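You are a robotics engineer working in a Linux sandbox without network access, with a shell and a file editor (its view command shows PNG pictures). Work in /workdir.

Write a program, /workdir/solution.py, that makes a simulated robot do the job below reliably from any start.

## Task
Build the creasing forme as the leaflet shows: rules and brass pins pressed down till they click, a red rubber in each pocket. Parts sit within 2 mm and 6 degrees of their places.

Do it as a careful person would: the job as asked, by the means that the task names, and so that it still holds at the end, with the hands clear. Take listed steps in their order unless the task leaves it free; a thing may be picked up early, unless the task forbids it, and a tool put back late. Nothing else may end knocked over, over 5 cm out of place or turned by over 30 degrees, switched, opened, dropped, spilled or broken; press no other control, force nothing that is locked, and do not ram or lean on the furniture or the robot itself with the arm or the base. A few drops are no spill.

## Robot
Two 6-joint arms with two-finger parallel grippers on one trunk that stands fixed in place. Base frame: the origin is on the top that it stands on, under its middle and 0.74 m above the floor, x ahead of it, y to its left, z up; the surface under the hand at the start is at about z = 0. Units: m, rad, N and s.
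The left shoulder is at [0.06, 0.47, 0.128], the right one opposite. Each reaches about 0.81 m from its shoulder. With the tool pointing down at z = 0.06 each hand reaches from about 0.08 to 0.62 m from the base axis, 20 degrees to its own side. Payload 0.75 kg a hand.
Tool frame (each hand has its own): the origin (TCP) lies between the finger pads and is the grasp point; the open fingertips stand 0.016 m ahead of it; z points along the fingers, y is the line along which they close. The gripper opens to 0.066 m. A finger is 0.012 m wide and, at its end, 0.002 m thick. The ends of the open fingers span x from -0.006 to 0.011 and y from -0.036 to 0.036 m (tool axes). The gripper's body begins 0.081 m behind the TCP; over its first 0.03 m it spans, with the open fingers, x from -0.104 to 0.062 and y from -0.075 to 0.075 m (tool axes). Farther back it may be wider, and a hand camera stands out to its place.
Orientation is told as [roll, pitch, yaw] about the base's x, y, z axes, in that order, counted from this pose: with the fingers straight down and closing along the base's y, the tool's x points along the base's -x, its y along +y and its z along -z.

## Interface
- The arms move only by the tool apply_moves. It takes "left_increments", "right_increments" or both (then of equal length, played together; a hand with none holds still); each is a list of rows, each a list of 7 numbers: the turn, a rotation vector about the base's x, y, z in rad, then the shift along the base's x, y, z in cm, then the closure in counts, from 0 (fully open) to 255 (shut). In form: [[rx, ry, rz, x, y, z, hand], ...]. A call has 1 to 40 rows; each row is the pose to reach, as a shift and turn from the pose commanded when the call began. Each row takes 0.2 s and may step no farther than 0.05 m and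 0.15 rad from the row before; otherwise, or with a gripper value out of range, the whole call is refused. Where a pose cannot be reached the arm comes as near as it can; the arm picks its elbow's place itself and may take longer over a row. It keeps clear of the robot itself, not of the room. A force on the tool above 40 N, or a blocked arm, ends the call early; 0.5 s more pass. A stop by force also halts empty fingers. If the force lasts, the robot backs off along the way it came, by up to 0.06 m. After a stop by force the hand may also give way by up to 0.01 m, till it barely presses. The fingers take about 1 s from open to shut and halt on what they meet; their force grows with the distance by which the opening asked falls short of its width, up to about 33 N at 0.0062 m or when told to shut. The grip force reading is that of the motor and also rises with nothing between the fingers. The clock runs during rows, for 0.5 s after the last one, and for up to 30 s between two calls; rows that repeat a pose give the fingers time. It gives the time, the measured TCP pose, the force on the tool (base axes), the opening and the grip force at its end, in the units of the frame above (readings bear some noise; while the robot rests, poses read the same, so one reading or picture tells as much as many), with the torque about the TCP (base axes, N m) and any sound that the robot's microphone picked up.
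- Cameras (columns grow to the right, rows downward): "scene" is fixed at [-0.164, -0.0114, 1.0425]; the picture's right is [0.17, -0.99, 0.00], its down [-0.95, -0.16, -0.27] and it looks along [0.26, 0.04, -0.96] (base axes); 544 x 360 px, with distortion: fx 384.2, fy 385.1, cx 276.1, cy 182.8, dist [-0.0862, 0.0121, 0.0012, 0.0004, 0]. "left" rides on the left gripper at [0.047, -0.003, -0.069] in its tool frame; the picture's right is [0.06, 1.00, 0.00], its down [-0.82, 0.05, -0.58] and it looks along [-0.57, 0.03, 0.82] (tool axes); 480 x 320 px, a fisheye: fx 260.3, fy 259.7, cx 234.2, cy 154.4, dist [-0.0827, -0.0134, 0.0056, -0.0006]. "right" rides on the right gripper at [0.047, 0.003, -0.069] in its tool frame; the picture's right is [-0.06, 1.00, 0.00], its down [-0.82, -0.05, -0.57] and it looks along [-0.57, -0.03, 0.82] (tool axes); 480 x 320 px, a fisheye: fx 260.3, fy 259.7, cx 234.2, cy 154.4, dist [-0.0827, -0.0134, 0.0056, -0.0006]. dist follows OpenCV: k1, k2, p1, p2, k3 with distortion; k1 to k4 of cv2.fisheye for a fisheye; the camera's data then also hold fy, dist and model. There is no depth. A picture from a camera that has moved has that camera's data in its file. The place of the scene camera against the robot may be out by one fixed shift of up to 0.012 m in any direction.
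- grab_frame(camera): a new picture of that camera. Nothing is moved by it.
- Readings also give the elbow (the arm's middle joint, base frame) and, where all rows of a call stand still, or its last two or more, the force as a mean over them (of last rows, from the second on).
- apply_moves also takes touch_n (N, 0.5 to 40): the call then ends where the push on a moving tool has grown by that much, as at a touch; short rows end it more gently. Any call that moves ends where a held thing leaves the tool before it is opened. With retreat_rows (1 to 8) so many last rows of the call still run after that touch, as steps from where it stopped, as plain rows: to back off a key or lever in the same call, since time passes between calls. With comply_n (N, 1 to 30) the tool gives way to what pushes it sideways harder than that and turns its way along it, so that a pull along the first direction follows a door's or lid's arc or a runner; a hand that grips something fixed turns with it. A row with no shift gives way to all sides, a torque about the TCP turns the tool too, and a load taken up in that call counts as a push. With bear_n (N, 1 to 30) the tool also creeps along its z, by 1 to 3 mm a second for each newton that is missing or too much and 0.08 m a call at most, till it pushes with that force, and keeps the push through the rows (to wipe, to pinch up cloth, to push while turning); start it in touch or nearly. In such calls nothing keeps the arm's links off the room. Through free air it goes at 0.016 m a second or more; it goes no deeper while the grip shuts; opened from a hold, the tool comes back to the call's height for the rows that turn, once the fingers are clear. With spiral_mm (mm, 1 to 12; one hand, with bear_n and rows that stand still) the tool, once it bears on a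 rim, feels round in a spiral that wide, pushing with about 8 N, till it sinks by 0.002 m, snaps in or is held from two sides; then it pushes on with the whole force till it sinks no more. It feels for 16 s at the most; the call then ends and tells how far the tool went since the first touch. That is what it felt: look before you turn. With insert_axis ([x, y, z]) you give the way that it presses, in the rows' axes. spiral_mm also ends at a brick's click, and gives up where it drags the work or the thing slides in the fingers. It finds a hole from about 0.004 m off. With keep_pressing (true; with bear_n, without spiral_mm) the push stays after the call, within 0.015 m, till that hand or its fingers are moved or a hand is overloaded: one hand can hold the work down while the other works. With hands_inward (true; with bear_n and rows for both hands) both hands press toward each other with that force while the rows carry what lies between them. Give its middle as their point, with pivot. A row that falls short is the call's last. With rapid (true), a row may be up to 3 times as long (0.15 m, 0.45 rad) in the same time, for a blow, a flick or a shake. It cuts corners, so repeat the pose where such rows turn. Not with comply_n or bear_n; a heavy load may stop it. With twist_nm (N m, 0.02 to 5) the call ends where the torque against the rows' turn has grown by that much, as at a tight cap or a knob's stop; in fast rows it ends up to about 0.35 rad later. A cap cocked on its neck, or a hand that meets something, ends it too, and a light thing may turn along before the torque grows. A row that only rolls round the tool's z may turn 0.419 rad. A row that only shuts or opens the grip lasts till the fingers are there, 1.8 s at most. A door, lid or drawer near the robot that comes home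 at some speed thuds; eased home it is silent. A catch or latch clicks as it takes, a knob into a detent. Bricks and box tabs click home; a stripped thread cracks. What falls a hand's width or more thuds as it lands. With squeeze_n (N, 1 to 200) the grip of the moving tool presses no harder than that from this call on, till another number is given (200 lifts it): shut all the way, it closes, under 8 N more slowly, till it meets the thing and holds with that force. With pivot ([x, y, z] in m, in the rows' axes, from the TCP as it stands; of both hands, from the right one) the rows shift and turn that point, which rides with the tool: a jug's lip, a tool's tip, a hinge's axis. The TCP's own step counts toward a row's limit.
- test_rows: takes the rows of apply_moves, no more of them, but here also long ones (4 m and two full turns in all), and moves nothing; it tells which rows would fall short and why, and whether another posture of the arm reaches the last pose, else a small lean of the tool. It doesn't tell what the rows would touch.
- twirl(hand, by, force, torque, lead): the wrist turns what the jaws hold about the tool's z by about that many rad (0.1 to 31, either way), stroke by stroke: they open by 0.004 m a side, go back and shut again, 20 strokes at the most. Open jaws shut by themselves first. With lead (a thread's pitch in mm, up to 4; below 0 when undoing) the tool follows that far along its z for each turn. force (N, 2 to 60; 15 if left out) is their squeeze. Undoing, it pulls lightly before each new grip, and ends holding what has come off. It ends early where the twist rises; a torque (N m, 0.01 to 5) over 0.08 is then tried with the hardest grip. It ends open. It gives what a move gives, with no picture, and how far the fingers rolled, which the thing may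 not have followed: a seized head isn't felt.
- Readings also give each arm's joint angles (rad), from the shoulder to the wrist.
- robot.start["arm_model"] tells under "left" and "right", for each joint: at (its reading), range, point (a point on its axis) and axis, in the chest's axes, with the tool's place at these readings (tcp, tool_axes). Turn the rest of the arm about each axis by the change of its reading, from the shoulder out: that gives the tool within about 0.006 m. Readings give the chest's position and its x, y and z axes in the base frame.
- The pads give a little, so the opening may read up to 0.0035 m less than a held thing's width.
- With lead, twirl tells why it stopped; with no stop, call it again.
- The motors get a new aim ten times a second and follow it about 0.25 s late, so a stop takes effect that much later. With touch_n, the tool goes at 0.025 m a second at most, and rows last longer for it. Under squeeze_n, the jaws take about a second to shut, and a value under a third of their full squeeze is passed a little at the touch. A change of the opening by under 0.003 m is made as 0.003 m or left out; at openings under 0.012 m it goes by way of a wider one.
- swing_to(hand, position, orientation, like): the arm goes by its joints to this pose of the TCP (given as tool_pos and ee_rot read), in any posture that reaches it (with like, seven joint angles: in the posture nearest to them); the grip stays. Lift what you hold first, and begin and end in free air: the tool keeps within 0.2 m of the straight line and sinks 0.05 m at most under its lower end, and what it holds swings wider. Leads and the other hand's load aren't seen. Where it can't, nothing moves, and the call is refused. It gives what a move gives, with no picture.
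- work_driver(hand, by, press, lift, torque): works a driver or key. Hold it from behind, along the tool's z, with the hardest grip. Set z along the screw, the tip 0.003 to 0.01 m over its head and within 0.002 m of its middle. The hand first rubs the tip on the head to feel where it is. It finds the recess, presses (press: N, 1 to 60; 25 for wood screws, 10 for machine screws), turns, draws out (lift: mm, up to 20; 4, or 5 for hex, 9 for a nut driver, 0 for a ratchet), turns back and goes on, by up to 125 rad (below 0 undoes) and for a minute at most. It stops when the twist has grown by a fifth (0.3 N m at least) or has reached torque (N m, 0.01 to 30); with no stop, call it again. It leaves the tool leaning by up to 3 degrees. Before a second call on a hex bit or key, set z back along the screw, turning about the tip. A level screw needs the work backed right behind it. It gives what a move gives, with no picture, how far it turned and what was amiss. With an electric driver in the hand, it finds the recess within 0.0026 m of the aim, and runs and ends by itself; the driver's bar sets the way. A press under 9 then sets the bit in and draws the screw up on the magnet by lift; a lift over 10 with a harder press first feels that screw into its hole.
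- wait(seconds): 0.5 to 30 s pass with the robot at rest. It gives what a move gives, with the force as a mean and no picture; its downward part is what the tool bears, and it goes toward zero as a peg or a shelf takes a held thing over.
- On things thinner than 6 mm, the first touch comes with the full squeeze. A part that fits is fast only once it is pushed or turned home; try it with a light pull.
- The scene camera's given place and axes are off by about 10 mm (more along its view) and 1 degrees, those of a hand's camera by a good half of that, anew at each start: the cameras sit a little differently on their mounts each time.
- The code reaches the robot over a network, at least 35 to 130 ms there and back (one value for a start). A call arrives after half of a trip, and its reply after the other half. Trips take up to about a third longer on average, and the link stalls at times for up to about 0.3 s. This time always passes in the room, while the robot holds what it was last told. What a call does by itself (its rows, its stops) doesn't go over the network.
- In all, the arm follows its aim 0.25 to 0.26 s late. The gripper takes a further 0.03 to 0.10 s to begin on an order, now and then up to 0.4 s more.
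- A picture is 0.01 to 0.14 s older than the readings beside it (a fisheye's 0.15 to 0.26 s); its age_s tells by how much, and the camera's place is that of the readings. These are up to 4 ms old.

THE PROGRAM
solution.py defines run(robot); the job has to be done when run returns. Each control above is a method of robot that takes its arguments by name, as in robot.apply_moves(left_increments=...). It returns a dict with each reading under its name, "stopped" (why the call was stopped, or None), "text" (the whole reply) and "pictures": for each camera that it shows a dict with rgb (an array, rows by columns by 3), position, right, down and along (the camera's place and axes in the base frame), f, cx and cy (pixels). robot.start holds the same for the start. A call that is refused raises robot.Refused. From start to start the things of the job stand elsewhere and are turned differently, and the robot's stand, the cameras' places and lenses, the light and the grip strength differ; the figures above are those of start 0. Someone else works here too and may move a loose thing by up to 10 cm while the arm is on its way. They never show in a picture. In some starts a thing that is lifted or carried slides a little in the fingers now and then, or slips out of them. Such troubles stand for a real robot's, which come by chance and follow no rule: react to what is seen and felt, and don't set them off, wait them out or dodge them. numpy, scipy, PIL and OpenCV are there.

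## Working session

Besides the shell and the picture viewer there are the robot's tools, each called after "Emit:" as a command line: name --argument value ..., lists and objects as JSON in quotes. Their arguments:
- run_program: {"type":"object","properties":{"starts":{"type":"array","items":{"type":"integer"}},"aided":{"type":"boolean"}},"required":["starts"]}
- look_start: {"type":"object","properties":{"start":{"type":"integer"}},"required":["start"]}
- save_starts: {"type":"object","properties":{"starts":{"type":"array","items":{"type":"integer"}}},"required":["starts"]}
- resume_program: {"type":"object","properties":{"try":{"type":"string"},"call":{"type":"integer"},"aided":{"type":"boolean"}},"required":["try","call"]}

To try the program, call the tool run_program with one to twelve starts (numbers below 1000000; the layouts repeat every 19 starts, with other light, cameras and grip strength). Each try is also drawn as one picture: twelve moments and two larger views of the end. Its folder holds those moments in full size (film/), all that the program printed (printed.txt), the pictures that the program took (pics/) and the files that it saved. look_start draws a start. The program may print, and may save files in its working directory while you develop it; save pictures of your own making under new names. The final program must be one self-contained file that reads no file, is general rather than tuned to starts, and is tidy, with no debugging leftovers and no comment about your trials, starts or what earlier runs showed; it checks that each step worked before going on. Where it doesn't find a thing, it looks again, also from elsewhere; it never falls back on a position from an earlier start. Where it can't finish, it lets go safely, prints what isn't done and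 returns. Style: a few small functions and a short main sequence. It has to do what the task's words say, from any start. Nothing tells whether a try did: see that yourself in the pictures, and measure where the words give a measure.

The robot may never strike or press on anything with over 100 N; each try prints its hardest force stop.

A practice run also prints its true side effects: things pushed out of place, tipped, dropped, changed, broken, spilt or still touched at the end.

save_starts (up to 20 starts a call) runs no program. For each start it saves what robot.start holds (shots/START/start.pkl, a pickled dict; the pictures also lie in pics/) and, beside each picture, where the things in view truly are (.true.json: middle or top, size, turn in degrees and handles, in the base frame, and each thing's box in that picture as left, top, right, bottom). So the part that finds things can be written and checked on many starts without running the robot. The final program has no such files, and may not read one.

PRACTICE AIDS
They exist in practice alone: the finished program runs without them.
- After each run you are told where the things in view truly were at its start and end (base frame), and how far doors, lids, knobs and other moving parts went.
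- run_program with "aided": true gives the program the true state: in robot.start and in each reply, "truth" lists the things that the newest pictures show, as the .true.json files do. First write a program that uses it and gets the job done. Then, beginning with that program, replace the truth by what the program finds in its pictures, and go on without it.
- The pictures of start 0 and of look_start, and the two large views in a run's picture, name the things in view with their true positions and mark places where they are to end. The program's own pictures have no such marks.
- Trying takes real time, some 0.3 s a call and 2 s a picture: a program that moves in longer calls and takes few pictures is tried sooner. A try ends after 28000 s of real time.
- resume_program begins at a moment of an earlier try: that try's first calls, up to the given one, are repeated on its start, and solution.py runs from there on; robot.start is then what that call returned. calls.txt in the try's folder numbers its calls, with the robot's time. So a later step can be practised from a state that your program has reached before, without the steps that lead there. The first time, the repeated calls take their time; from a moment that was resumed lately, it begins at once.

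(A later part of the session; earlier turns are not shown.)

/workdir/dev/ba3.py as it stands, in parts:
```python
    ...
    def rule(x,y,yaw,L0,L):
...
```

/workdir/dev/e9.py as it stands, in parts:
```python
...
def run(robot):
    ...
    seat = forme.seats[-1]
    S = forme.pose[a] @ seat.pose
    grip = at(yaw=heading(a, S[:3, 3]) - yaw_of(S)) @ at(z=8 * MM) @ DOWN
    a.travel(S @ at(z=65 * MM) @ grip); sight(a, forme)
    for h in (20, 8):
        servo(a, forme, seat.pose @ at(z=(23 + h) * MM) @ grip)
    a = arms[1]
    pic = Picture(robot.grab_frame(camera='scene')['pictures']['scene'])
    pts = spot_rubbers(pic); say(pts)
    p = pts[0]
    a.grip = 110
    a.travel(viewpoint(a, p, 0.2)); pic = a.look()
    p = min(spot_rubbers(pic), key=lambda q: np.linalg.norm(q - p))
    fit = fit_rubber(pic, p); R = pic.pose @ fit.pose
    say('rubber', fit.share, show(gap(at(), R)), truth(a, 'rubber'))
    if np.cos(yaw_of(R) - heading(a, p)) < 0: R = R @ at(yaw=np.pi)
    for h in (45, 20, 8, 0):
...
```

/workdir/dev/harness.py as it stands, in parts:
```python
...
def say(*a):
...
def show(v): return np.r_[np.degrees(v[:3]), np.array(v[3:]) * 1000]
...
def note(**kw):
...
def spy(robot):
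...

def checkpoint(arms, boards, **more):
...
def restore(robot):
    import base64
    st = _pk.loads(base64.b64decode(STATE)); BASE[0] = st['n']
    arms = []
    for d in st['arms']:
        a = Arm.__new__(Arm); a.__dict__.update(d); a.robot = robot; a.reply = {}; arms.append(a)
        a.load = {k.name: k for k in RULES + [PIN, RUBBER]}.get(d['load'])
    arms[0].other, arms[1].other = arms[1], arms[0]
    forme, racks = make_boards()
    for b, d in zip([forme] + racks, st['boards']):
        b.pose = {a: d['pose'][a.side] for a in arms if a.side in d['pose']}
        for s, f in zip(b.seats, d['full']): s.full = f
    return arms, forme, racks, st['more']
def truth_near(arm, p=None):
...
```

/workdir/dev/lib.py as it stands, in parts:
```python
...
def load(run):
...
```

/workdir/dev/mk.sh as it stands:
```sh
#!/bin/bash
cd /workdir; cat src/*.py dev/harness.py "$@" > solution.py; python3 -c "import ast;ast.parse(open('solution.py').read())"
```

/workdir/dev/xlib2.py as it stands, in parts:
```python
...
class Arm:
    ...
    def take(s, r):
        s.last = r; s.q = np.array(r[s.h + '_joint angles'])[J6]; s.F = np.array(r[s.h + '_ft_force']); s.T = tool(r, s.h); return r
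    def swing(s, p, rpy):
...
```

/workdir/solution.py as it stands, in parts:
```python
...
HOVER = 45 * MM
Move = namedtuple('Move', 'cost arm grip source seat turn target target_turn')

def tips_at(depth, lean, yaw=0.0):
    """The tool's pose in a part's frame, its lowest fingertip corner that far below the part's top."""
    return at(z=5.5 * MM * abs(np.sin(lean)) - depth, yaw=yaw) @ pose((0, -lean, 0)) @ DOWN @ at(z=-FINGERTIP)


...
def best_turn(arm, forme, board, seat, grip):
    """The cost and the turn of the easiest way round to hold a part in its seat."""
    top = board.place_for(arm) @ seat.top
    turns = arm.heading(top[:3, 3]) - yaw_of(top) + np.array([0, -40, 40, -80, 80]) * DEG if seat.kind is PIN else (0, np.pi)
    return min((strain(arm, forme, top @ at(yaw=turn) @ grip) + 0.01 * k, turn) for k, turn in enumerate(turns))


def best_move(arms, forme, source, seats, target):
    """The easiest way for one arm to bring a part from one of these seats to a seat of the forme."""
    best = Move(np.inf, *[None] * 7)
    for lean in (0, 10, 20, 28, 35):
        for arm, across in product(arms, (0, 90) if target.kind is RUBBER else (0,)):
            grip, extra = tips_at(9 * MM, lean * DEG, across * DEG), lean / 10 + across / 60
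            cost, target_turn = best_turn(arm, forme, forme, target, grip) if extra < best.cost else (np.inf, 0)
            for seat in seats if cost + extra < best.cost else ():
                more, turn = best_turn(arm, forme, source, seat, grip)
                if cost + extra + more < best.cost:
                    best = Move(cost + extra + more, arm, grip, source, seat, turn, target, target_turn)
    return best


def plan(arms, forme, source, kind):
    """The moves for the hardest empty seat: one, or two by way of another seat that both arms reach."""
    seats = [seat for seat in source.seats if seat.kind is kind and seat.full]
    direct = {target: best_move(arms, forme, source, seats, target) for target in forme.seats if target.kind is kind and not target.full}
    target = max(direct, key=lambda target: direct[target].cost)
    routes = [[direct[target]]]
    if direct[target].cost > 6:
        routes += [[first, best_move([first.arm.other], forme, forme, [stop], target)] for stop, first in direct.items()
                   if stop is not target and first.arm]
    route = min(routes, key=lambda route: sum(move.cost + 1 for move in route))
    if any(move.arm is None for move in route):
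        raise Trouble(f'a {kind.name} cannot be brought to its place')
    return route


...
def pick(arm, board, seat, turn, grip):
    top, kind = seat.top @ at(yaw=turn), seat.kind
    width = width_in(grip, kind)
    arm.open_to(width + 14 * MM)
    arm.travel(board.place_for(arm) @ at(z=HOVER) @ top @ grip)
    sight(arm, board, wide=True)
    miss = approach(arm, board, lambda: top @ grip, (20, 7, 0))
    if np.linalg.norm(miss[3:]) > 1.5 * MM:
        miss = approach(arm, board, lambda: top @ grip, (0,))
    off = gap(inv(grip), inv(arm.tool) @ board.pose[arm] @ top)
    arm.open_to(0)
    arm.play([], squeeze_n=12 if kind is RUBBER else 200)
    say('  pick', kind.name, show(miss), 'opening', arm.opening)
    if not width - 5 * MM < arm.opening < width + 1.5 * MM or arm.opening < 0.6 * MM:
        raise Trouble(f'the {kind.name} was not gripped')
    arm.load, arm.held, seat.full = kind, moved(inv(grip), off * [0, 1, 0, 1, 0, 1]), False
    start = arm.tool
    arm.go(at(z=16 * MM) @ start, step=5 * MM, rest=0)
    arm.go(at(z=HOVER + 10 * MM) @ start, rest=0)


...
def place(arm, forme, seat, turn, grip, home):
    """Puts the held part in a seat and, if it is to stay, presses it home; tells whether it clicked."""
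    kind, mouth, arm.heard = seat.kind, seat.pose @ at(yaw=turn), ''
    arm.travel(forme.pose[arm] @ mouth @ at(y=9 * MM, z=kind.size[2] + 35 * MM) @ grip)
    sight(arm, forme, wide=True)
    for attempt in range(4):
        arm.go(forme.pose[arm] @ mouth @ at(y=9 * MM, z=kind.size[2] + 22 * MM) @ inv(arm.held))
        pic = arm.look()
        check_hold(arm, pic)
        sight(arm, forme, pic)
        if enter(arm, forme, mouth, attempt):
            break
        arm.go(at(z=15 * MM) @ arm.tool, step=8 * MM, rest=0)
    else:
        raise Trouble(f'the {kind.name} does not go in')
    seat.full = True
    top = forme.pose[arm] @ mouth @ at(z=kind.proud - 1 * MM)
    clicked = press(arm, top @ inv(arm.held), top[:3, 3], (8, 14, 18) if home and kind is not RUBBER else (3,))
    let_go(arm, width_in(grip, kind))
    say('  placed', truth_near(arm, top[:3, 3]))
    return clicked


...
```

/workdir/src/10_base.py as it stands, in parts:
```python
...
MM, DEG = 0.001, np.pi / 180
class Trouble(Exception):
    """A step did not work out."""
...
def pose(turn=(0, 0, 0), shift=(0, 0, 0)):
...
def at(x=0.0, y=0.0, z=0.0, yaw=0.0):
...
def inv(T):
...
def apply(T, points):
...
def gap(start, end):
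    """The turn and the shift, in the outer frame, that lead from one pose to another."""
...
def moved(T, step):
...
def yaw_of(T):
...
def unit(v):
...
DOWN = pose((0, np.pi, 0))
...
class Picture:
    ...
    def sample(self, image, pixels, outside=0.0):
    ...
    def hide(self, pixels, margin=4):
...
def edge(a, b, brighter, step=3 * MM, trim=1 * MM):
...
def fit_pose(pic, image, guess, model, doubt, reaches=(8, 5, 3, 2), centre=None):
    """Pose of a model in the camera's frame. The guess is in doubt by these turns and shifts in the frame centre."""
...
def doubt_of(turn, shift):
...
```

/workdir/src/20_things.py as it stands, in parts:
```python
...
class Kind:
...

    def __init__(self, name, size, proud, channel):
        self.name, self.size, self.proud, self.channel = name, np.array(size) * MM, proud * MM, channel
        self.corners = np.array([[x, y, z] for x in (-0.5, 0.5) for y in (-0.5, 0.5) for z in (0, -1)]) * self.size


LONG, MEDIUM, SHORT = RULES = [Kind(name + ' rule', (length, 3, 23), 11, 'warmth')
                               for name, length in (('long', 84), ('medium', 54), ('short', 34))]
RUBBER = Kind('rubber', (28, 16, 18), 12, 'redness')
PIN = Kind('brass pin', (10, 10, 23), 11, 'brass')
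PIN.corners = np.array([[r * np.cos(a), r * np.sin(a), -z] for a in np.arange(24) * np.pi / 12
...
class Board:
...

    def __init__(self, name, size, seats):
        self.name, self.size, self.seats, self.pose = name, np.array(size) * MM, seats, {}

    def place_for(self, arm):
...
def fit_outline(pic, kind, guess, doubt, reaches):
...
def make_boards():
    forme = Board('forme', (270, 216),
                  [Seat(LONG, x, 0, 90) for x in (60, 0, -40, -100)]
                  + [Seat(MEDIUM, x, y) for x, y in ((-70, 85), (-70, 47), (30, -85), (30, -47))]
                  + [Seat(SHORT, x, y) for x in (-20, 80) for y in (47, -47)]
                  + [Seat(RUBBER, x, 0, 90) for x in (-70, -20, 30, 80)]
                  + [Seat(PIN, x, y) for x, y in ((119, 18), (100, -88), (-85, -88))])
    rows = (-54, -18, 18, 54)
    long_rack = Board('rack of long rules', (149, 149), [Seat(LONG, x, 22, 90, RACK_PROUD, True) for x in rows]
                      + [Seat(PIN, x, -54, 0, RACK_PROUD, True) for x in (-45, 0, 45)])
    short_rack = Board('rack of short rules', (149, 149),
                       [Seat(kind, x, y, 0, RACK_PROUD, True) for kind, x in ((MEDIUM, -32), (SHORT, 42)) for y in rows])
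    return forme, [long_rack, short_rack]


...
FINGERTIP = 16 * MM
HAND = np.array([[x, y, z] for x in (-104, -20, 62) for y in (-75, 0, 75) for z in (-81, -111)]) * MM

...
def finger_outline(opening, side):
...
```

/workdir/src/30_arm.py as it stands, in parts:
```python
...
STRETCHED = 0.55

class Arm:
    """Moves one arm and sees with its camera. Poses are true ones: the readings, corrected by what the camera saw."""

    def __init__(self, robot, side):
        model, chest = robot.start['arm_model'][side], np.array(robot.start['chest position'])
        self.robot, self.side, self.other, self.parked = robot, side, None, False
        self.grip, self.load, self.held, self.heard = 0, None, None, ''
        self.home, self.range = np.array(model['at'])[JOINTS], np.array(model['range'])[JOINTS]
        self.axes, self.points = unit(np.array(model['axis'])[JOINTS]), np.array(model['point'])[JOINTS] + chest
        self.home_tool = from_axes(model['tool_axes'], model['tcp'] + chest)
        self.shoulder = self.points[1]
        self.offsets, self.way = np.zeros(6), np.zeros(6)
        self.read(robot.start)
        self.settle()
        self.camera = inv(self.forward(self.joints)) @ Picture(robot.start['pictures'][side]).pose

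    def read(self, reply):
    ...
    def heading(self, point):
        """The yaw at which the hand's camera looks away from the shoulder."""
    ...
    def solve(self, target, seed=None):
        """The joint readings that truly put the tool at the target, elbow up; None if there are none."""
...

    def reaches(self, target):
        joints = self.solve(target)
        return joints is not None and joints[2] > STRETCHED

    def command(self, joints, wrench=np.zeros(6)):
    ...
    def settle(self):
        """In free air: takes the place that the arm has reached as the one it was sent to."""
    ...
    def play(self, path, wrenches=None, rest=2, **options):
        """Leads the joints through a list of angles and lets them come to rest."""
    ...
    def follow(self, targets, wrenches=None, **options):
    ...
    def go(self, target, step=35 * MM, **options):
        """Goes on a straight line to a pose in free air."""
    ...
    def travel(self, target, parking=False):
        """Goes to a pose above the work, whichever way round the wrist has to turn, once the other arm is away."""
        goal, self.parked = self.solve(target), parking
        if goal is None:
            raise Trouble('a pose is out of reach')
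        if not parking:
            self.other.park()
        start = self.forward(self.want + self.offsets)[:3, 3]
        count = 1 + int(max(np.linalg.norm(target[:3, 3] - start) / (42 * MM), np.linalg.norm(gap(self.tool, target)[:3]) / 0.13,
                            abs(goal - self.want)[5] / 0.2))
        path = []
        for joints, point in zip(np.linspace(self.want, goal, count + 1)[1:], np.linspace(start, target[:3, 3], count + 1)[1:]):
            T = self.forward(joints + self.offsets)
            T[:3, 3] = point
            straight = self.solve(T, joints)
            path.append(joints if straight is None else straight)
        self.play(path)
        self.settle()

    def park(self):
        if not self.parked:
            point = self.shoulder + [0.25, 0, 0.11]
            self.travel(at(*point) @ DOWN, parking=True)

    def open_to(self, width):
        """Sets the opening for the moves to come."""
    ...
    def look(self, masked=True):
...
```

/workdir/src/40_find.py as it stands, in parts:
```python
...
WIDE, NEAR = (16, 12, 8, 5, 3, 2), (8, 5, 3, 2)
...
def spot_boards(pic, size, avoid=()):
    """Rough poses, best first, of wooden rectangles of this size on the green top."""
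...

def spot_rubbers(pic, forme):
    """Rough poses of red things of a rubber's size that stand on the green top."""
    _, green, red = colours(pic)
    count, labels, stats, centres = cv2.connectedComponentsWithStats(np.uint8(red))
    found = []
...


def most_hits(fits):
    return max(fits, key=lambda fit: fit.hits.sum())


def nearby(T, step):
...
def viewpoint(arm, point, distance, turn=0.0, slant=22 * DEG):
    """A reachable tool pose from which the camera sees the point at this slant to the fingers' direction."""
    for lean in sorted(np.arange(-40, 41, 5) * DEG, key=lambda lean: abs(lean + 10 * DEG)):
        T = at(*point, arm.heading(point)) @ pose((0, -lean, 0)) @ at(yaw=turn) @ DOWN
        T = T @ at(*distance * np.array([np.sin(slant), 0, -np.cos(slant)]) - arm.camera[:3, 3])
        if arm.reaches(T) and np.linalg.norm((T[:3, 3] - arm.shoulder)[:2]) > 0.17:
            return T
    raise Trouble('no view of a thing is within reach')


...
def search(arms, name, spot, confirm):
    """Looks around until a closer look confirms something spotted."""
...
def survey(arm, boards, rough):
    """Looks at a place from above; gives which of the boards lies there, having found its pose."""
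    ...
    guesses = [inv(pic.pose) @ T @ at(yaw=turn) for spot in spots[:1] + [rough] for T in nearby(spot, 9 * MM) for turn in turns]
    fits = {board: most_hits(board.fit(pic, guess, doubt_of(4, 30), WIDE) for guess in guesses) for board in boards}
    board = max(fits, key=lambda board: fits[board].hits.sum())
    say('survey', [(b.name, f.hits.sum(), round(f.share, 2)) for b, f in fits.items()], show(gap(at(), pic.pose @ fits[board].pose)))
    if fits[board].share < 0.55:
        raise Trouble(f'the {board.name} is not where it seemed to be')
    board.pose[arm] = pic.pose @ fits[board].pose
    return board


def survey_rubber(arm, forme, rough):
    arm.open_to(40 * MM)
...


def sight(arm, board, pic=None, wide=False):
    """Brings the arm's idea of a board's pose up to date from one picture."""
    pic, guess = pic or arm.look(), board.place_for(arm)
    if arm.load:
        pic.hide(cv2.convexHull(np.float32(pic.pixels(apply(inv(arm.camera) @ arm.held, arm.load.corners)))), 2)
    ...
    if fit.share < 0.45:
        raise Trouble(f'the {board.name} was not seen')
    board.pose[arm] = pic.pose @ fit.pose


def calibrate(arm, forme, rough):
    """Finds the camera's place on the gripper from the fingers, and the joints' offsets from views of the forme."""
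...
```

```bash
cd /workdir && cp -r src src_v1 && python3 - <<'EOF'
def sub(path, a, b, n=1):
    s = open(path).read(); assert s.count(a) >= 1, (path, a); open(path, 'w').write(s.replace(a, b) if n == 0 else s.replace(a, b, n))
A='src/30_arm.py'
sub(A, "        self.grip, self.load, self.held, self.heard = 0, None, None, ''\n", "        self.grip, self.load, self.held, self.heard, self.failed_at = 0, None, None, '', []\n")
sub(A, '''    def reaches(self, target):
        joints = self.solve(target)
        return joints is not None and joints[2] > STRETCHED
''', '''    def crowding(self, T):
        """By how much the hand, at this tool pose, is too near its arm's base or the camera pole."""
        low, high, middle, front = apply(T, np.array([[0, 0, -55], [0, 0, -200], [0, 0, -90], [-100, 0, -95]]) * MM)[:, :2]
        base = min(np.linalg.norm(point - self.shoulder[:2]) for point in (low, high))
        behind_pole = 0.09 - middle[0] if middle[1] * self.shoulder[1] < 0 else 0
        return max(0, 0.16 - base, 0.11 - np.linalg.norm(middle), 0.05 - np.linalg.norm(front), behind_pole)
''')
sub(A, '''        path = []
        for joints, point in zip(np.linspace(self.want, goal, count + 1)[1:], np.linspace(start, target[:3, 3], count + 1)[1:]):
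''', '''        path, points = [], detour(detour(np.linspace(start, target[:3, 3], count + 1), self.shoulder, 0.21), np.zeros(3), 0.16)
        for joints, point in zip(np.linspace(self.want, goal, count + 1)[1:], points[1:]):
''')
sub(A, '''class Arm:
''', '''def detour(points, centre, room):
    """Bends a line of points so that it keeps this much room round an upright obstacle, as far as its ends allow."""
    out = (points - centre) * [1, 1, 0]
    distance, along = np.linalg.norm(out, axis=1), np.linalg.norm(points - points[0], axis=1)
    wanted = np.minimum(room, np.minimum(distance[0] + along, distance[-1] + along[::-1]))
    return points + unit(out) * np.maximum(wanted - distance, 0)[:, None]


class Arm:
''')
sub(A, '''    def park(self):
''', '''    def rise(self, height):
        """Goes straight up, at first slowly, from where the tool is."""
        start = self.tool
        self.settle()
        self.follow([at(z=z) @ start for z in (2 * MM, 6 * MM, 11 * MM, 17 * MM, height)], rest=0)
        self.settle()

    def park(self):
''')
F='src/40_find.py'
sub(F, '''    for lean in sorted(np.arange(-40, 41, 5) * DEG, key=lambda lean: abs(lean + 10 * DEG)):
        T = at(*point, arm.heading(point)) @ pose((0, -lean, 0)) @ at(yaw=turn) @ DOWN
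        T = T @ at(*distance * np.array([np.sin(slant), 0, -np.cos(slant)]) - arm.camera[:3, 3])
        if arm.reaches(T) and np.linalg.norm((T[:3, 3] - arm.shoulder)[:2]) > 0.17:
            return T
    raise Trouble('no view of a thing is within reach')
''', '''    back = at(*distance * np.array([np.sin(slant), 0, -np.cos(slant)]) - arm.camera[:3, 3])
    views = {lean: at(*point, arm.heading(point)) @ pose((0, -lean * DEG, 0)) @ at(yaw=turn) @ DOWN @ back for lean in range(-45, 41, 5)}
    for lean in sorted(views, key=lambda lean: abs(lean + 10) + 5 * arm.crowding(views[lean]) / MM):
        joints = arm.solve(views[lean])
        if joints is not None and joints[2] > STRETCHED:
            return views[lean]
    raise Trouble('no view of a thing is within reach')
''')
sub(F, "def spot_rubbers(pic, forme):", "def spot_rubbers(pic):")
sub(F, "def survey_rubber(arm, forme, rough):", "def survey_rubber(arm, rough):")
sub(F, "spot_rubbers(pic, forme)", "spot_rubbers(pic)")
sub(F, '''def most_hits(fits):''', '''def filled(pic, T, seat):
    """How much of a seat's part shows, by its colour, where its top belongs; None if that is out of view."""
    length, width, _ = seat.kind.size
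    probes = np.array([[[x, y, 0] for y in (-1 * MM, 0, 1 * MM, -width - 5 * MM, width + 5 * MM)] for x in np.linspace(-0.4, 0.4, 9) * length])
    pixels = pic.pixels(apply(T @ seat.top, probes))
    r, g, b = (pic.sample(channel, pixels) + 4 for channel in np.moveaxis(np.float32(pic.rgb), -1, 0))
    tint = (r - b) / (r + b)
    if seat.kind is RUBBER:
        match = r[:, 1] > 1.6 * g[:, 1]
    elif seat.kind is PIN:
        match = (tint[:, :3].max(1) > tint[:, 3:].min(1) + 0.12) & (r[:, 1] > 0.3 * r[:, 3:].max(1))
    else:
        match = (tint[:, :3].min(1) < 0.6 * tint[:, 3:].max(1)) & (r[:, :3].min(1) > 0.3 * r[:, 3:].min(1))
    in_view = pic.sample(pic.free, pixels[:, 1]) > 0
    return match[in_view].mean() if in_view.sum() > 2 else None


def agreement(pic, T, board):
    """How well the picture bears out which seats of a board are full."""
    shown = [(filled(pic, T, seat), seat.full) for seat in board.seats]
    return np.mean([0.5] + [share if full else 1 - share for share, full in shown if share is not None])


def most_hits(fits):''')
sub(F, '''    fits = {board: most_hits(board.fit(pic, guess, doubt_of(4, 30), WIDE) for guess in guesses) for board in boards}
    board = max(fits, key=lambda board: fits[board].hits.sum())
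    say('survey', [(b.name, f.hits.sum(), round(f.share, 2)) for b, f in fits.items()], show(gap(at(), pic.pose @ fits[board].pose)))
    if fits[board].share < 0.55:
        raise Trouble(f'the {board.name} is not where it seemed to be')
    board.pose[arm] = pic.pose @ fits[board].pose
    return board
''', '''    fits = [(board, board.fit(pic, guess, doubt_of(4, 30), WIDE)) for board in boards for guess in guesses]
    board, fit = max(fits, key=lambda pair: pair[1].hits.sum() * agreement(pic, pair[1].pose, pair[0]))
    say('survey', board.name, fit.hits.sum(), '%.2f %.2f' % (fit.share, agreement(pic, fit.pose, board)), [max(int(f.hits.sum() * agreement(pic, f.pose, b)) for b, f in fits if b is c) for c in boards], show(gap(at(), pic.pose @ fit.pose)))
    if fit.share < 0.45 or agreement(pic, fit.pose, board) < 0.6:
        raise Trouble(f'the {board.name} is not where it seemed to be')
    board.pose[arm] = pic.pose @ fit.pose
    return board
''')
sub(F, '''        raise Trouble(f'the {board.name} was not seen')
    board.pose[arm] = pic.pose @ fit.pose
''', '''        raise Trouble(f'the {board.name} was not seen')
    board.pose[arm] = pic.pose @ fit.pose
    return pic
''')
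sub(F, "def sight(arm, board, pic=None, wide=False):", "def sight(arm, board, wide=False):")
sub(F, "    pic, guess = pic or arm.look(), board.place_for(arm)\n    if arm.load:", "    pic, guess = arm.look(), board.place_for(arm)\n    free = pic.free.copy()\n    if arm.load:")
sub(F, "    board.pose[arm] = pic.pose @ fit.pose\n    return pic", "    board.pose[arm], pic.free = pic.pose @ fit.pose, free\n    return pic")
sub('src/20_things.py', "HAND = np.array([[x, y, z] for x in (-104, -20, 62) for y in (-75, 0, 75) for z in (-81, -111)]) * MM", "HAND = np.array([[x, y, -81] for x in (-104, 62) for y in (-75, 75)]) * MM")
EOF
cat > src/50_work.py <<'EOF'


# ---------------------------------------------------------------- choosing arm and grip

HOVER = 45 * MM
Move = namedtuple('Move', 'cost arm grip source seat turn target target_turn')


def tips_at(depth, lean, yaw=0.0):
    """The tool's pose in a part's frame, its lowest fingertip corner that far below the part's top."""
    return at(z=5.5 * MM * abs(np.sin(lean)) - depth, yaw=yaw) @ pose((0, -lean, 0)) @ DOWN @ at(z=-FINGERTIP)


def strain(arm, forme, T):
    """How awkward it is to work at a tool pose: near the end of the reach, near the robot or the leaflet, or tried in vain."""
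    joints = arm.solve(at(z=HOVER) @ T)
    if joints is None or joints[2] < STRETCHED or arm.solve(T, joints) is None:
        return np.inf
    hand = apply(inv(forme.place_for(arm)) @ T, HAND)
    leaflet = max(0, (hand[:, 1] - 0.5 * hand[:, 2] - 0.13 - np.maximum(abs(hand[:, 0]) - 0.2, 0)).max())
    failures = sum((abs(gap(T, other)) < doubt_of(7, 15)).all() for other in arm.failed_at)
    return (8 * max(0, 1.05 - joints[2]) + (joints[5] / 2.4) ** 6 + 2 * joints[3] ** 2
            + leaflet / (10 * MM) + arm.crowding(T) / (4 * MM) + 3 * failures)


def best_turn(arm, forme, board, seat, grip):
    """The cost and the turn of the easiest way round to hold a part in its seat."""
    top = board.place_for(arm) @ seat.top
    turns = arm.heading(top[:3, 3]) - yaw_of(top) + np.array([0, -40, 40, -80, 80]) * DEG if seat.kind is PIN else (0, np.pi)
    return min((strain(arm, forme, top @ at(yaw=turn) @ grip) + 0.01 * k, turn) for k, turn in enumerate(turns))


def best_move(arms, forme, source, seats, target):
    """The easiest way for one arm to bring a part from one of these seats to a seat of the forme."""
    best = Move(np.inf, *[None] * 7)
    for lean in (0, 10, -10, 20, -20, 28, -28, 35, -35):
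        for arm, across in product(arms, (0, 90) if target.kind is RUBBER else (0,)):
            grip, extra = tips_at(target.kind.grip_depth, lean * DEG, across * DEG), abs(lean) / 10 + across / 60
            cost, target_turn = best_turn(arm, forme, forme, target, grip) if extra < best.cost else (np.inf, 0)
            for seat in seats if cost + extra < best.cost else ():
                more, turn = best_turn(arm, forme, source, seat, grip)
                if cost + extra + more < best.cost:
                    best = Move(cost + extra + more, arm, grip, source, seat, turn, target, target_turn)
    return best


def plan(arms, forme, source, kind):
    """The moves for the hardest empty seat: one, or two by way of another empty seat."""
    seats = [seat for seat in source.seats if seat.kind is kind and seat.full]
    direct = {target: best_move(arms, forme, source, seats, target) for target in forme.empty(kind)}
    target = max(direct, key=lambda target: direct[target].cost)
    routes = [[direct[target]]]
    if direct[target].cost > 6:
        routes += [[first, best_move(arms, forme, forme, [stop], target)] for stop, first in direct.items() if stop is not target]
    route = min(routes, key=lambda route: sum(move.cost + 1 for move in route))
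    if any(move.arm is None for move in route):
        raise Trouble(f'a {kind.name} cannot be brought to its place')
    return route


# ---------------------------------------------------------------- handling a part

def width_in(grip, kind):
    return abs(grip[:3, 1]) @ kind.size


def approach(arm, board, where, heights):
    """Steps down to a tool pose given in the board's frame, correcting by sight, till it is there."""
    for count, height in enumerate(heights + heights[-1:] * 2, 1):
        arm.go(board.pose[arm] @ at(z=height * MM) @ where)
        sight(arm, board)
        miss = gap(at(z=height * MM) @ where, inv(board.pose[arm]) @ arm.tool)
        if count >= len(heights) and np.linalg.norm(miss[3:] * [1, 1, 0.6]) < 1 * MM:
            break
    return miss


def holds(arm):
    width = width_in(inv(arm.held), arm.load)
    return max(width - 5 * MM, 0.6 * MM) < arm.opening < width + 1.5 * MM


def pick(arm, board, seat, turn, grip):
    top, kind = seat.top @ at(yaw=turn), seat.kind
    arm.open_to(width_in(grip, kind) + (7 if board.fixed else 14) * MM)
    arm.travel(board.place_for(arm) @ at(z=HOVER) @ top @ grip)
    sight(arm, board, wide=True)
    miss = approach(arm, board, top @ grip, (20, 7, 0))
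    off = gap(inv(grip), inv(arm.tool) @ board.pose[arm] @ top)
    arm.open_to(0)
    arm.play([], squeeze_n=12 if kind is RUBBER else 200)
    arm.load, arm.held = kind, moved(inv(grip), off * [0, 1, 0, 1, 0, 1])
    say('  pick', kind.name, show(miss), 'opening', arm.opening)
    if not holds(arm):
        raise Trouble(f'the {kind.name} was not gripped')
    seat.full = False
    arm.rise(HOVER + 10 * MM)


def check_hold(arm, pic, spread):
    """Finds from a picture how far the part has slid in the fingers, given how far that may be (mm)."""
    kind, guess = arm.load, inv(arm.camera) @ arm.held
    if not holds(arm):
        raise Trouble(f'the {kind.name} is no longer held')
    if kind in RULES:
        half = kind.size[0] / 2
        ends = np.vstack([edge([s * half, -0.8 * MM, 0], [s * half, 0.8 * MM, 0], [s, 0, 0], 0.2 * MM, 0) for s in (1, -1)])
        fit = fit_pose(pic, pic.warmth, guess, ends, doubt_of(0.01, spread), (10, 4, 2), guess)
    else:
        fit = fit_outline(pic, kind, guess, doubt_of(0.01, (0.05, 0.05, spread[2])), (10, 4, 2))
    note(what='hold', fit=fit, camera=arm.camera, held=arm.held, load=kind.name)
    say('  hold', fit.hits.sum(), show(gap(at(), inv(guess) @ fit.pose))[3:], truth_near(arm))
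    arm.held = arm.camera @ fit.pose


def wrench_at(T, point, force):
    return np.r_[np.cross(point - T[:3, 3], force), force]


def foot_of(arm, mouth):
    """The pose of the held part's underside, seen from a seat's mouth."""
    return inv(mouth) @ arm.tool @ arm.held @ at(z=-arm.load.size[2])


def tool_for(arm, foot):
    return foot @ at(z=arm.load.size[2]) @ inv(arm.held)


def tamp(arm, forme, beside):
    """Presses the held rule flat on the board, which levels it in the fingers and shows how deep it sits in them."""
    approach(arm, forme, tool_for(arm, beside), (9,))
    spot = forme.pose[arm] @ beside
    targets = [tool_for(arm, spot @ at(z=height * MM)) for height in (5, 2, 0, -1, -2)]
    arm.follow(targets, [wrench_at(T, spot[:3, 3], [0, 0, -force]) for T, force in zip(targets, (0, 1, 2, 3, 4))])
    sight(arm, forme)
    foot = gap(at(), foot_of(arm, forme.pose[arm] @ beside))
    say('  tamp', show(foot), truth_near(arm))
    height = arm.load.size[2]
    arm.held = arm.held @ at(z=-height) @ pose((0, -foot[1], 0), (0, 0, -foot[5])) @ at(z=height)


# A part goes in corner first: the corner is swept against the seat's side and then its end, and the part is set upright.
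#                 shift (mm)         share of tilt   push (N)
#                 along across up    roll  pitch     along across up
ENTRY = np.array([[-2.5, -2.0, 2.0,  1.0,  1.0,      0.0,  0.0,  0.0],
                  [-2.5, -1.8, 0.0,  1.0,  1.0,      0.0,  0.0,  0.0],
                  [-2.5, -1.2, -1.3, 1.0,  1.0,      0.0,  0.0, -0.3],
                  [-2.5, -0.4, -1.7, 1.0,  1.0,      0.0,  0.4, -0.4],
                  [-2.5, 0.4, -2.0,  1.0,  1.0,      0.0,  1.0, -0.4],
                  [-2.5, 1.2, -2.3,  1.0,  1.0,      0.0,  1.6, -0.4],
                  [-2.0, 1.4, -2.6,  0.8,  1.0,      0.2,  1.8, -0.4],
                  [-1.0, 0.8, -2.8,  0.5,  1.0,      0.8,  1.0, -0.4],
                  [0.5,  0.3, -3.0,  0.3,  1.0,      1.5,  0.3, -0.4],
                  [1.5,  0.0, -3.0,  0.1,  1.0,      2.2,  0.0, -0.4],
                  [1.5,  0.0, -3.2,  0.0,  0.8,      2.4,  0.0, -0.5],
                  [1.5,  0.0, -3.6,  0.0,  0.5,      2.2,  0.0, -1.0],
                  [1.0,  0.0, -4.5,  0.0,  0.2,      1.5,  0.0, -1.0],
                  [0.3,  0.0, -6.5,  0.0,  0.0,      0.6,  0.0, -1.5],
                  [0.0,  0.0, -9.0,  0.0,  0.0,      0.0,  0.0, -2.0]])


def enter(arm, forme, mouth, attempt):
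    """Leads the held part into its seat; gives how far above its place it then is."""
    kind = arm.load
    depth, ends = kind.size[2] - kind.proud, kind is not PIN
    outward = np.sign((apply(forme.pose[arm], mouth[:3, 3]) - arm.shoulder) @ (forme.pose[arm] @ mouth)[:3, :2])
    signs = np.r_[outward * [ends * (-1) ** (attempt // 2), (-1) ** attempt], 1]
    corner = kind.size / 2 * signs * [1, 1, 0]
    tilt = np.array([-signs[1] * 7, signs[0] * (3 if kind is LONG else 4), 0]) * DEG
    shifts = np.maximum(ENTRY[:, :3] * signs * MM, -depth)
    wheres = [tool_for(arm, mouth @ pose(tilt * [*step[3:5], 0], corner + shift) @ at(*-corner)) for step, shift in zip(ENTRY, shifts)]
    miss = approach(arm, forme, wheres[0], (10, 3, 0))
    frame, targets = forme.pose[arm] @ mouth, [forme.pose[arm] @ where for where in wheres[1:]]
    arm.follow(targets, [wrench_at(T, apply(frame, corner * step[3:5].max()), frame[:3, :3] @ (step[5:] * signs)) for T, step in zip(targets, ENTRY[1:])])
    sight(arm, forme)
    foot = foot_of(arm, forme.pose[arm] @ mouth)
    say('  enter', attempt, 'radial %.1f' % abs(unit((frame[:3, 3] - arm.shoulder)[:2]) @ frame[:2, 1]), 'miss', show(miss)[3:], 'foot', show(gap(at(), foot)) * np.r_[1, 1, 1, signs[0] or 1, signs[1], 1], truth_near(arm))
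    return foot[2, 3] + depth


def press(arm, T, point, forces):
    """Pushes straight down at a point, harder and harder till a click is heard."""
    for force in forces:
        if not arm.clicked:
            try:
                arm.follow([at(z=0.5 * MM) @ T, T, T], [wrench_at(T, point, [0, 0, -force * share]) for share in (0.5, 0.8, 1)])
            except Trouble:
                return
            say('  press', force, arm.heard, arm.reply[arm.side + '_ft_force'], truth_near(arm))
    arm.follow([T], rest=0)


def let_go(arm):
    arm.open_to(width_in(inv(arm.held), arm.load) + 7 * MM)
    arm.load = arm.held = None
    arm.play([])
    arm.rise(HOVER)


def place(arm, forme, seat, turn, home):
    """Puts the held part in a seat of the forme and, if it is to stay there, presses it down."""
    kind, mouth, arm.heard = seat.kind, seat.pose @ at(yaw=turn), ''
    aside = np.sign(mouth[:3, 3] @ mouth[:3, 1] + 1e-6)
    arm.travel(forme.pose[arm] @ tool_for(arm, mouth @ at(y=9 * MM * aside, z=35 * MM)))
    sight(arm, forme, wide=True)
    for attempt in range(6):
        tamped = attempt > 0 and kind in RULES
        if tamped:
            tamp(arm, forme, mouth @ at(y=3 * MM * aside))
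            arm.rise(22 * MM)
        arm.go(forme.pose[arm] @ tool_for(arm, mouth @ at(y=9 * MM * aside, z=22 * MM)))
        check_hold(arm, sight(arm, forme), (2, 0.01, 0.01) if tamped else (1, 0.01, 3))
        if enter(arm, forme, mouth, attempt) < (3 if kind is RUBBER else 4) * MM or arm.clicked:
            break
        arm.rise(22 * MM)
    else:
        raise Trouble(f'the {kind.name} does not go in')
    if home:
        top = forme.pose[arm] @ mouth @ at(z=kind.proud - 1 * MM)
        press(arm, top @ inv(arm.held), top[:3, 3], (4,) if kind is RUBBER else (8, 14, 18))
    seat.full = True
    let_go(arm)
    say('  placed', arm.heard, truth_near(arm, (forme.pose[arm] @ mouth)[:3, 3]))


def press_home(arm, forme, seat):
    """Presses a part down with the shut fingertips, across it if it is a rule."""
    options = [(lean / 10 + 2 * np.cos(turn * DEG) ** 2 * (seat.kind in RULES), seat.top @ tips_at(0, lean * DEG, turn * DEG) @ at(x=5 * MM * (lean > 0) * -1))
               for lean in (0, 12, 24, 35) for turn in range(0, 360, 30)]
    where = min(options, key=lambda option: option[0] + strain(arm, forme, forme.pose[arm] @ option[1]))[1]
    arm.open_to(3 * MM)
    arm.travel(forme.pose[arm] @ at(z=35 * MM) @ where)
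    sight(arm, forme, wide=True)
    say('  home', show(approach(arm, forme, where, (12, 6))))
    arm.follow([forme.pose[arm] @ at(z=height * MM) @ where for height in (3, 1)], rest=0)
    press(arm, forme.pose[arm] @ where, (forme.pose[arm] @ seat.top)[:3, 3], (14, 20, 26))
    arm.rise(HOVER)
EOF
python3 - <<'EOF'
def sub(path, a, b, n=1):
    s = open(path).read(); assert s.count(a) >= 1, (path, a); open(path, 'w').write(s.replace(a, b) if n == 0 else s.replace(a, b, n))
T='/workdir/src/20_things.py'
sub(T, '''    def __init__(self, name, size, proud, channel):
        self.name, self.size, self.proud, self.channel = name, np.array(size) * MM, proud * MM, channel
''', '''    def __init__(self, name, size, proud, grip_depth, channel):
        self.name, self.channel = name, channel
        self.size, self.proud, self.grip_depth = np.array(size) * MM, proud * MM, grip_depth * MM
''')
sub(T, "11, 'warmth')", "11, 9, 'warmth')"); sub(T, "12, 'redness')", "12, 8, 'redness')"); sub(T, "11, 'brass')", "11, 9, 'brass')")
sub(T, '''    def __init__(self, name, size, seats):
        self.name, self.size, self.seats, self.pose = name, np.array(size) * MM, seats, {}
''', '''    def __init__(self, name, size, seats, fixed=False):
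        self.name, self.size, self.seats, self.fixed, self.pose = name, np.array(size) * MM, seats, fixed, {}

    def empty(self, kind):
        return [seat for seat in self.seats if seat.kind is kind and not seat.full]
''')
sub(T, "(100, -88), (-85, -88))])", "(100, -88), (-85, -88))], fixed=True)")
EOF
cat > src/60_main.py <<'EOF'


# ---------------------------------------------------------------- the job

def find_forme(arms, forme):
    def confirm(arm, rough):
        calibrate(arm, forme, rough)
        calibrate(arm.other, forme, rough)

    search(arms, forme.name, lambda pic: spot_boards(pic, forme.size), confirm)


def find_source(arms, forme, racks, kind):
    """The rack, or the loose rubber, that the next part of this kind comes from."""
    if kind is RUBBER:
        return search(arms, kind.name, spot_rubbers, survey_rubber)
    rack = next(rack for rack in racks if any(seat.kind is kind for seat in rack.seats))

    def confirm(arm, rough):
        if survey(arm, racks, rough) is not rack:
            raise Trouble('that is the other rack')

    if not rack.pose:
        search(arms, rack.name, lambda pic: spot_boards(pic, rack.size, [board for board in [forme] + racks if board.pose]), confirm)
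    return rack


def carry(forme, move, home):
    """Brings a part from one seat to another. After a mishap, the arm is left clear and what was tried is noted."""
    arm, kind = move.arm, move.seat.kind
    start = move.source.place_for(arm) @ move.seat.top @ at(yaw=move.turn) @ move.grip
    try:
        pick(arm, move.source, move.seat, move.turn, move.grip)
    except Trouble:
        arm.failed_at.append(start)
        if arm.load:
            let_go(arm)
        else:
            arm.rise(HOVER)
        if not move.source.fixed:
            move.source.pose.clear()
        raise
    try:
        place(arm, forme, move.target, move.target_turn, home)
    except Trouble:
        say('LOST?', arm.opening, truth_all(arm, kind))
        arm.rise(HOVER)
        if holds(arm):
            place(arm, forme, move.target, move.target_turn, home)
        else:
            arm.load = arm.held = None
            raise


def fit_part(arms, forme, racks, kind):
    route = plan(arms, forme, find_source(arms, forme, racks, kind), kind)
    say(kind.name, [(m.arm.side, round(float(m.cost), 1), round(np.degrees(np.arccos(-m.grip[2, 2]))), m.target.pose[:2, 3] * 1000) for m in route], route[0].arm.reply.get('clock'))
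    for move in route:
        carry(forme, move, move is route[-1])
    if kind is not RUBBER and not move.arm.clicked:
        press_home(move.arm, forme, move.target)
        say('  CLICKED' if move.arm.clicked else '  NOT CLICKED')


def run(robot):
    robot = spy(robot)
    if 'STATE' in globals():
        arms, forme, racks = restore(robot)[:3]
    else:
        arms = [Arm(robot, side) for side in ('left', 'right')]
        arms[0].other, arms[1].other = arms[::-1]
        forme, racks = make_boards()
        find_forme(arms, forme)
    for kind in RULES + [RUBBER, PIN]:
        mishaps = 0
        while forme.empty(kind) and mishaps < 4:
            checkpoint(arms, [forme] + racks)
            try:
                fit_part(arms, forme, racks, kind)
            except Trouble as trouble:
                say('TROUBLE', trouble)
                mishaps += 1
    for arm in arms:
        arm.park()
    say('END', [seat.kind.name for seat in forme.seats if not seat.full], final_truth(arms))
EOF
cat >> dev/harness.py <<'EOF'
def truth_all(arm, kind):
    return [(t['centre'], t['yaw'], t['tilt'], t['foot_top_z']) for t in arm.reply.get('truth', []) if kind.name.split()[0] in t['name'] and 'holder' not in t['name']]
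def final_truth(arms):
    T = arms[0].robot.grab_frame(camera='scene').get('truth', [])
    return ' '.join('%s:%d/%d' % (t['name'][:2], t['foot_top_z'][1] * 1000, t['tilt']) for t in T if 'holder' not in t['name'])
EOF
sed -i "s/a = Arm.__new__(Arm); a.__dict__.update(d)/a = Arm.__new__(Arm); a.failed_at = []; a.__dict__.update(d)/" dev/harness.py
dev/mk.sh dev/st.py && cat > dev/t6.py <<'EOF'
import sys,json; sys.path.insert(0,'/workdir/dev')
from lib import *
L=load('015'); forme,racks=make_boards()
cams={};P=[];i=0
for n,k,r in L:
    if n=='apply_moves': rep=r
    if n=='grab_frame': P.append((i,k['camera'],r,rep))
    if n=='note' and k['what']=='sight': cams[P[-1][1]]=k['camera']
    if n!='note': i+=1
import time
for i,side,r,rep in P:
    if i not in (30,34): continue
    pic=Picture(r['pictures'][side])
    for s in (1,-1): pic.hide(pic.pixels(apply(inv(cams[side]), finger_outline(rep[side+'_opening'], s))),3)
    spot=spot_boards(pic,racks[0].size)[0]
    for b in racks:
      for turn in range(4):
        t=time.time()
        fit=most_hits(b.fit(pic,inv(pic.pose)@T@at(yaw=turn*np.pi/2),doubt_of(4,30),WIDE) for T in nearby(spot,9*MM))
        print(i,side,b.name,fit.hits.sum(),'%.2f %.2f'%(fit.share,agreement(pic,fit.pose,b)),np.array([filled(pic,fit.pose,s) for s in b.seats],float),'%.1fs'%(time.time()-t))
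EOF
python3 dev/t6.py
```

```text
30 right rack of long rules 152 0.42 0.08 [0.11 0.   0.   0.   0.   0.   0.  ] 0.1s
30 right rack of long rules 229 0.63 0.72 [0.56 0.56 0.56 0.56 1.   1.   1.  ] 0.1s
30 right rack of long rules 152 0.42 0.09 [0.11 0.   0.   0.11 0.   0.   0.  ] 0.1s
30 right rack of long rules 235 0.65 0.45 [0.78 0.78 0.78 0.78 0.   0.   0.  ] 0.1s
30 right rack of short rules 243 0.65 0.80 [0.67 0.67 0.67 0.67 1.   1.   1.   1.  ] 0.1s
30 right rack of short rules 149 0.40 0.14 [0.22 0.   0.   0.22 0.11 0.   0.   0.22] 0.1s
30 right rack of short rules 282 0.76 0.94 [1. 1. 1. 1. 1. 1. 1. 1.] 0.1s
30 right rack of short rules 147 0.40 0.15 [0.22 0.   0.11 0.11 0.22 0.   0.   0.22] 0.1s
34 left rack of long rules 180 0.51 0.56 [0.56 0.44 0.44 0.56 1.   0.   1.  ] 0.1s
34 left rack of long rules 150 0.43 0.08 [0.   0.   0.11 0.   0.   0.   0.  ] 0.1s
34 left rack of long rules 208 0.59 0.91 [1.   1.   1.   1.   0.89 1.   0.89] 0.1s
34 left rack of long rules 151 0.43 0.19 [0. 0. 0. 0. 1. 0. 0.] 0.1s
34 left rack of short rules 153 0.43 0.09 [0.11 0.   0.22 0.   0.   0.   0.   0.  ] 0.1s
34 left rack of short rules 178 0.49 0.55 [1.   1.   1.   1.   0.22 0.   0.   0.22] 0.1s
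34 left rack of short rules 154 0.43 0.10 [0.   0.11 0.   0.   0.   0.22 0.   0.11] 0.1s
34 left rack of short rules 178 0.49 0.62 [0.33 0.22 0.22 0.33 1.   1.   1.   1.  ] 0.1s
```

Emit:
resume_program --try "015_start0" --call 415 --aided true

```text
start 0: the program ran to its end; ended at 1106 s after 590 calls; force stops 0; side effects: none; picture: runs/018_start0/film.png
truly, at the start (base frame, m): ejection rubber middle [0.04, -0.094, 0.009], turned -118.0 degrees; ejection rubber middle [0.039, -0.155, 0.009], turned -115.0 degrees; ejection rubber middle [-0.01, -0.278, 0.009], turned -51.0 degrees; ejection rubber middle [-0.005, -0.334, 0.009], turned -84.0 degrees; long creasing rule middle [0.297, 0.363, 0.022], turned -99.0 degrees; long creasing rule middle [0.292, 0.327, 0.022], turned -99.0 degrees; long creasing rule middle [0.286, 0.291, 0.022], turned -99.0 degrees; long creasing rule middle [0.281, 0.256, 0.022], turned -99.0 degrees; medium creasing rule middle [0.209, -0.238, 0.022], turned -108.0 degrees; medium creasing rule middle [0.243, -0.25, 0.022], turned -108.0 degrees; medium creasing rule middle [0.277, -0.261, 0.022], turned -108.0 degrees; medium creasing rule middle [0.312, -0.272, 0.022], turned -108.0 degrees; short creasing rule middle [0.186, -0.309, 0.022], turned -108.0 degrees; short creasing rule middle [0.22, -0.32, 0.022], turned -108.0 degrees; short creasing rule middle [0.254, -0.331, 0.022], turned -108.0 degrees; short creasing rule middle [0.289, -0.342, 0.022], turned -108.0 degrees
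truly, at the end (base frame, m): ejection rubber middle [0.174, 0.08, 0.024], turned -89.0 degrees; ejection rubber middle [-0.009, -0.102, 0.009], turned -122.0 degrees; ejection rubber middle [0.175, 0.03, 0.021], turned -90.0 degrees; ejection rubber middle [-0.005, -0.334, 0.009], turned -84.0 degrees; long creasing rule middle [0.175, 0.01, 0.017], turned -90.0 degrees; long creasing rule middle [0.175, -0.05, 0.017], turned -90.0 degrees; long creasing rule middle [0.175, 0.05, 0.023], turned -90.0 degrees; long creasing rule middle [0.175, 0.11, 0.017], turned -90.0 degrees; medium creasing rule middle [0.09, -0.02, 0.017], turned -90.0 degrees; medium creasing rule middle [0.26, 0.08, 0.017], turned -90.0 degrees; medium creasing rule middle [0.222, 0.08, 0.017], turned -90.0 degrees; medium creasing rule middle [0.128, -0.02, 0.017], turned 90.0 degrees; short creasing rule middle [0.128, 0.03, 0.017], turned -90.0 degrees; short creasing rule middle [0.222, 0.03, 0.017], turned -90.0 degrees; short creasing rule middle [0.222, -0.07, 0.017], turned -90.0 degrees; short creasing rule middle [0.128, -0.07, 0.017], turned -90.0 degrees
```

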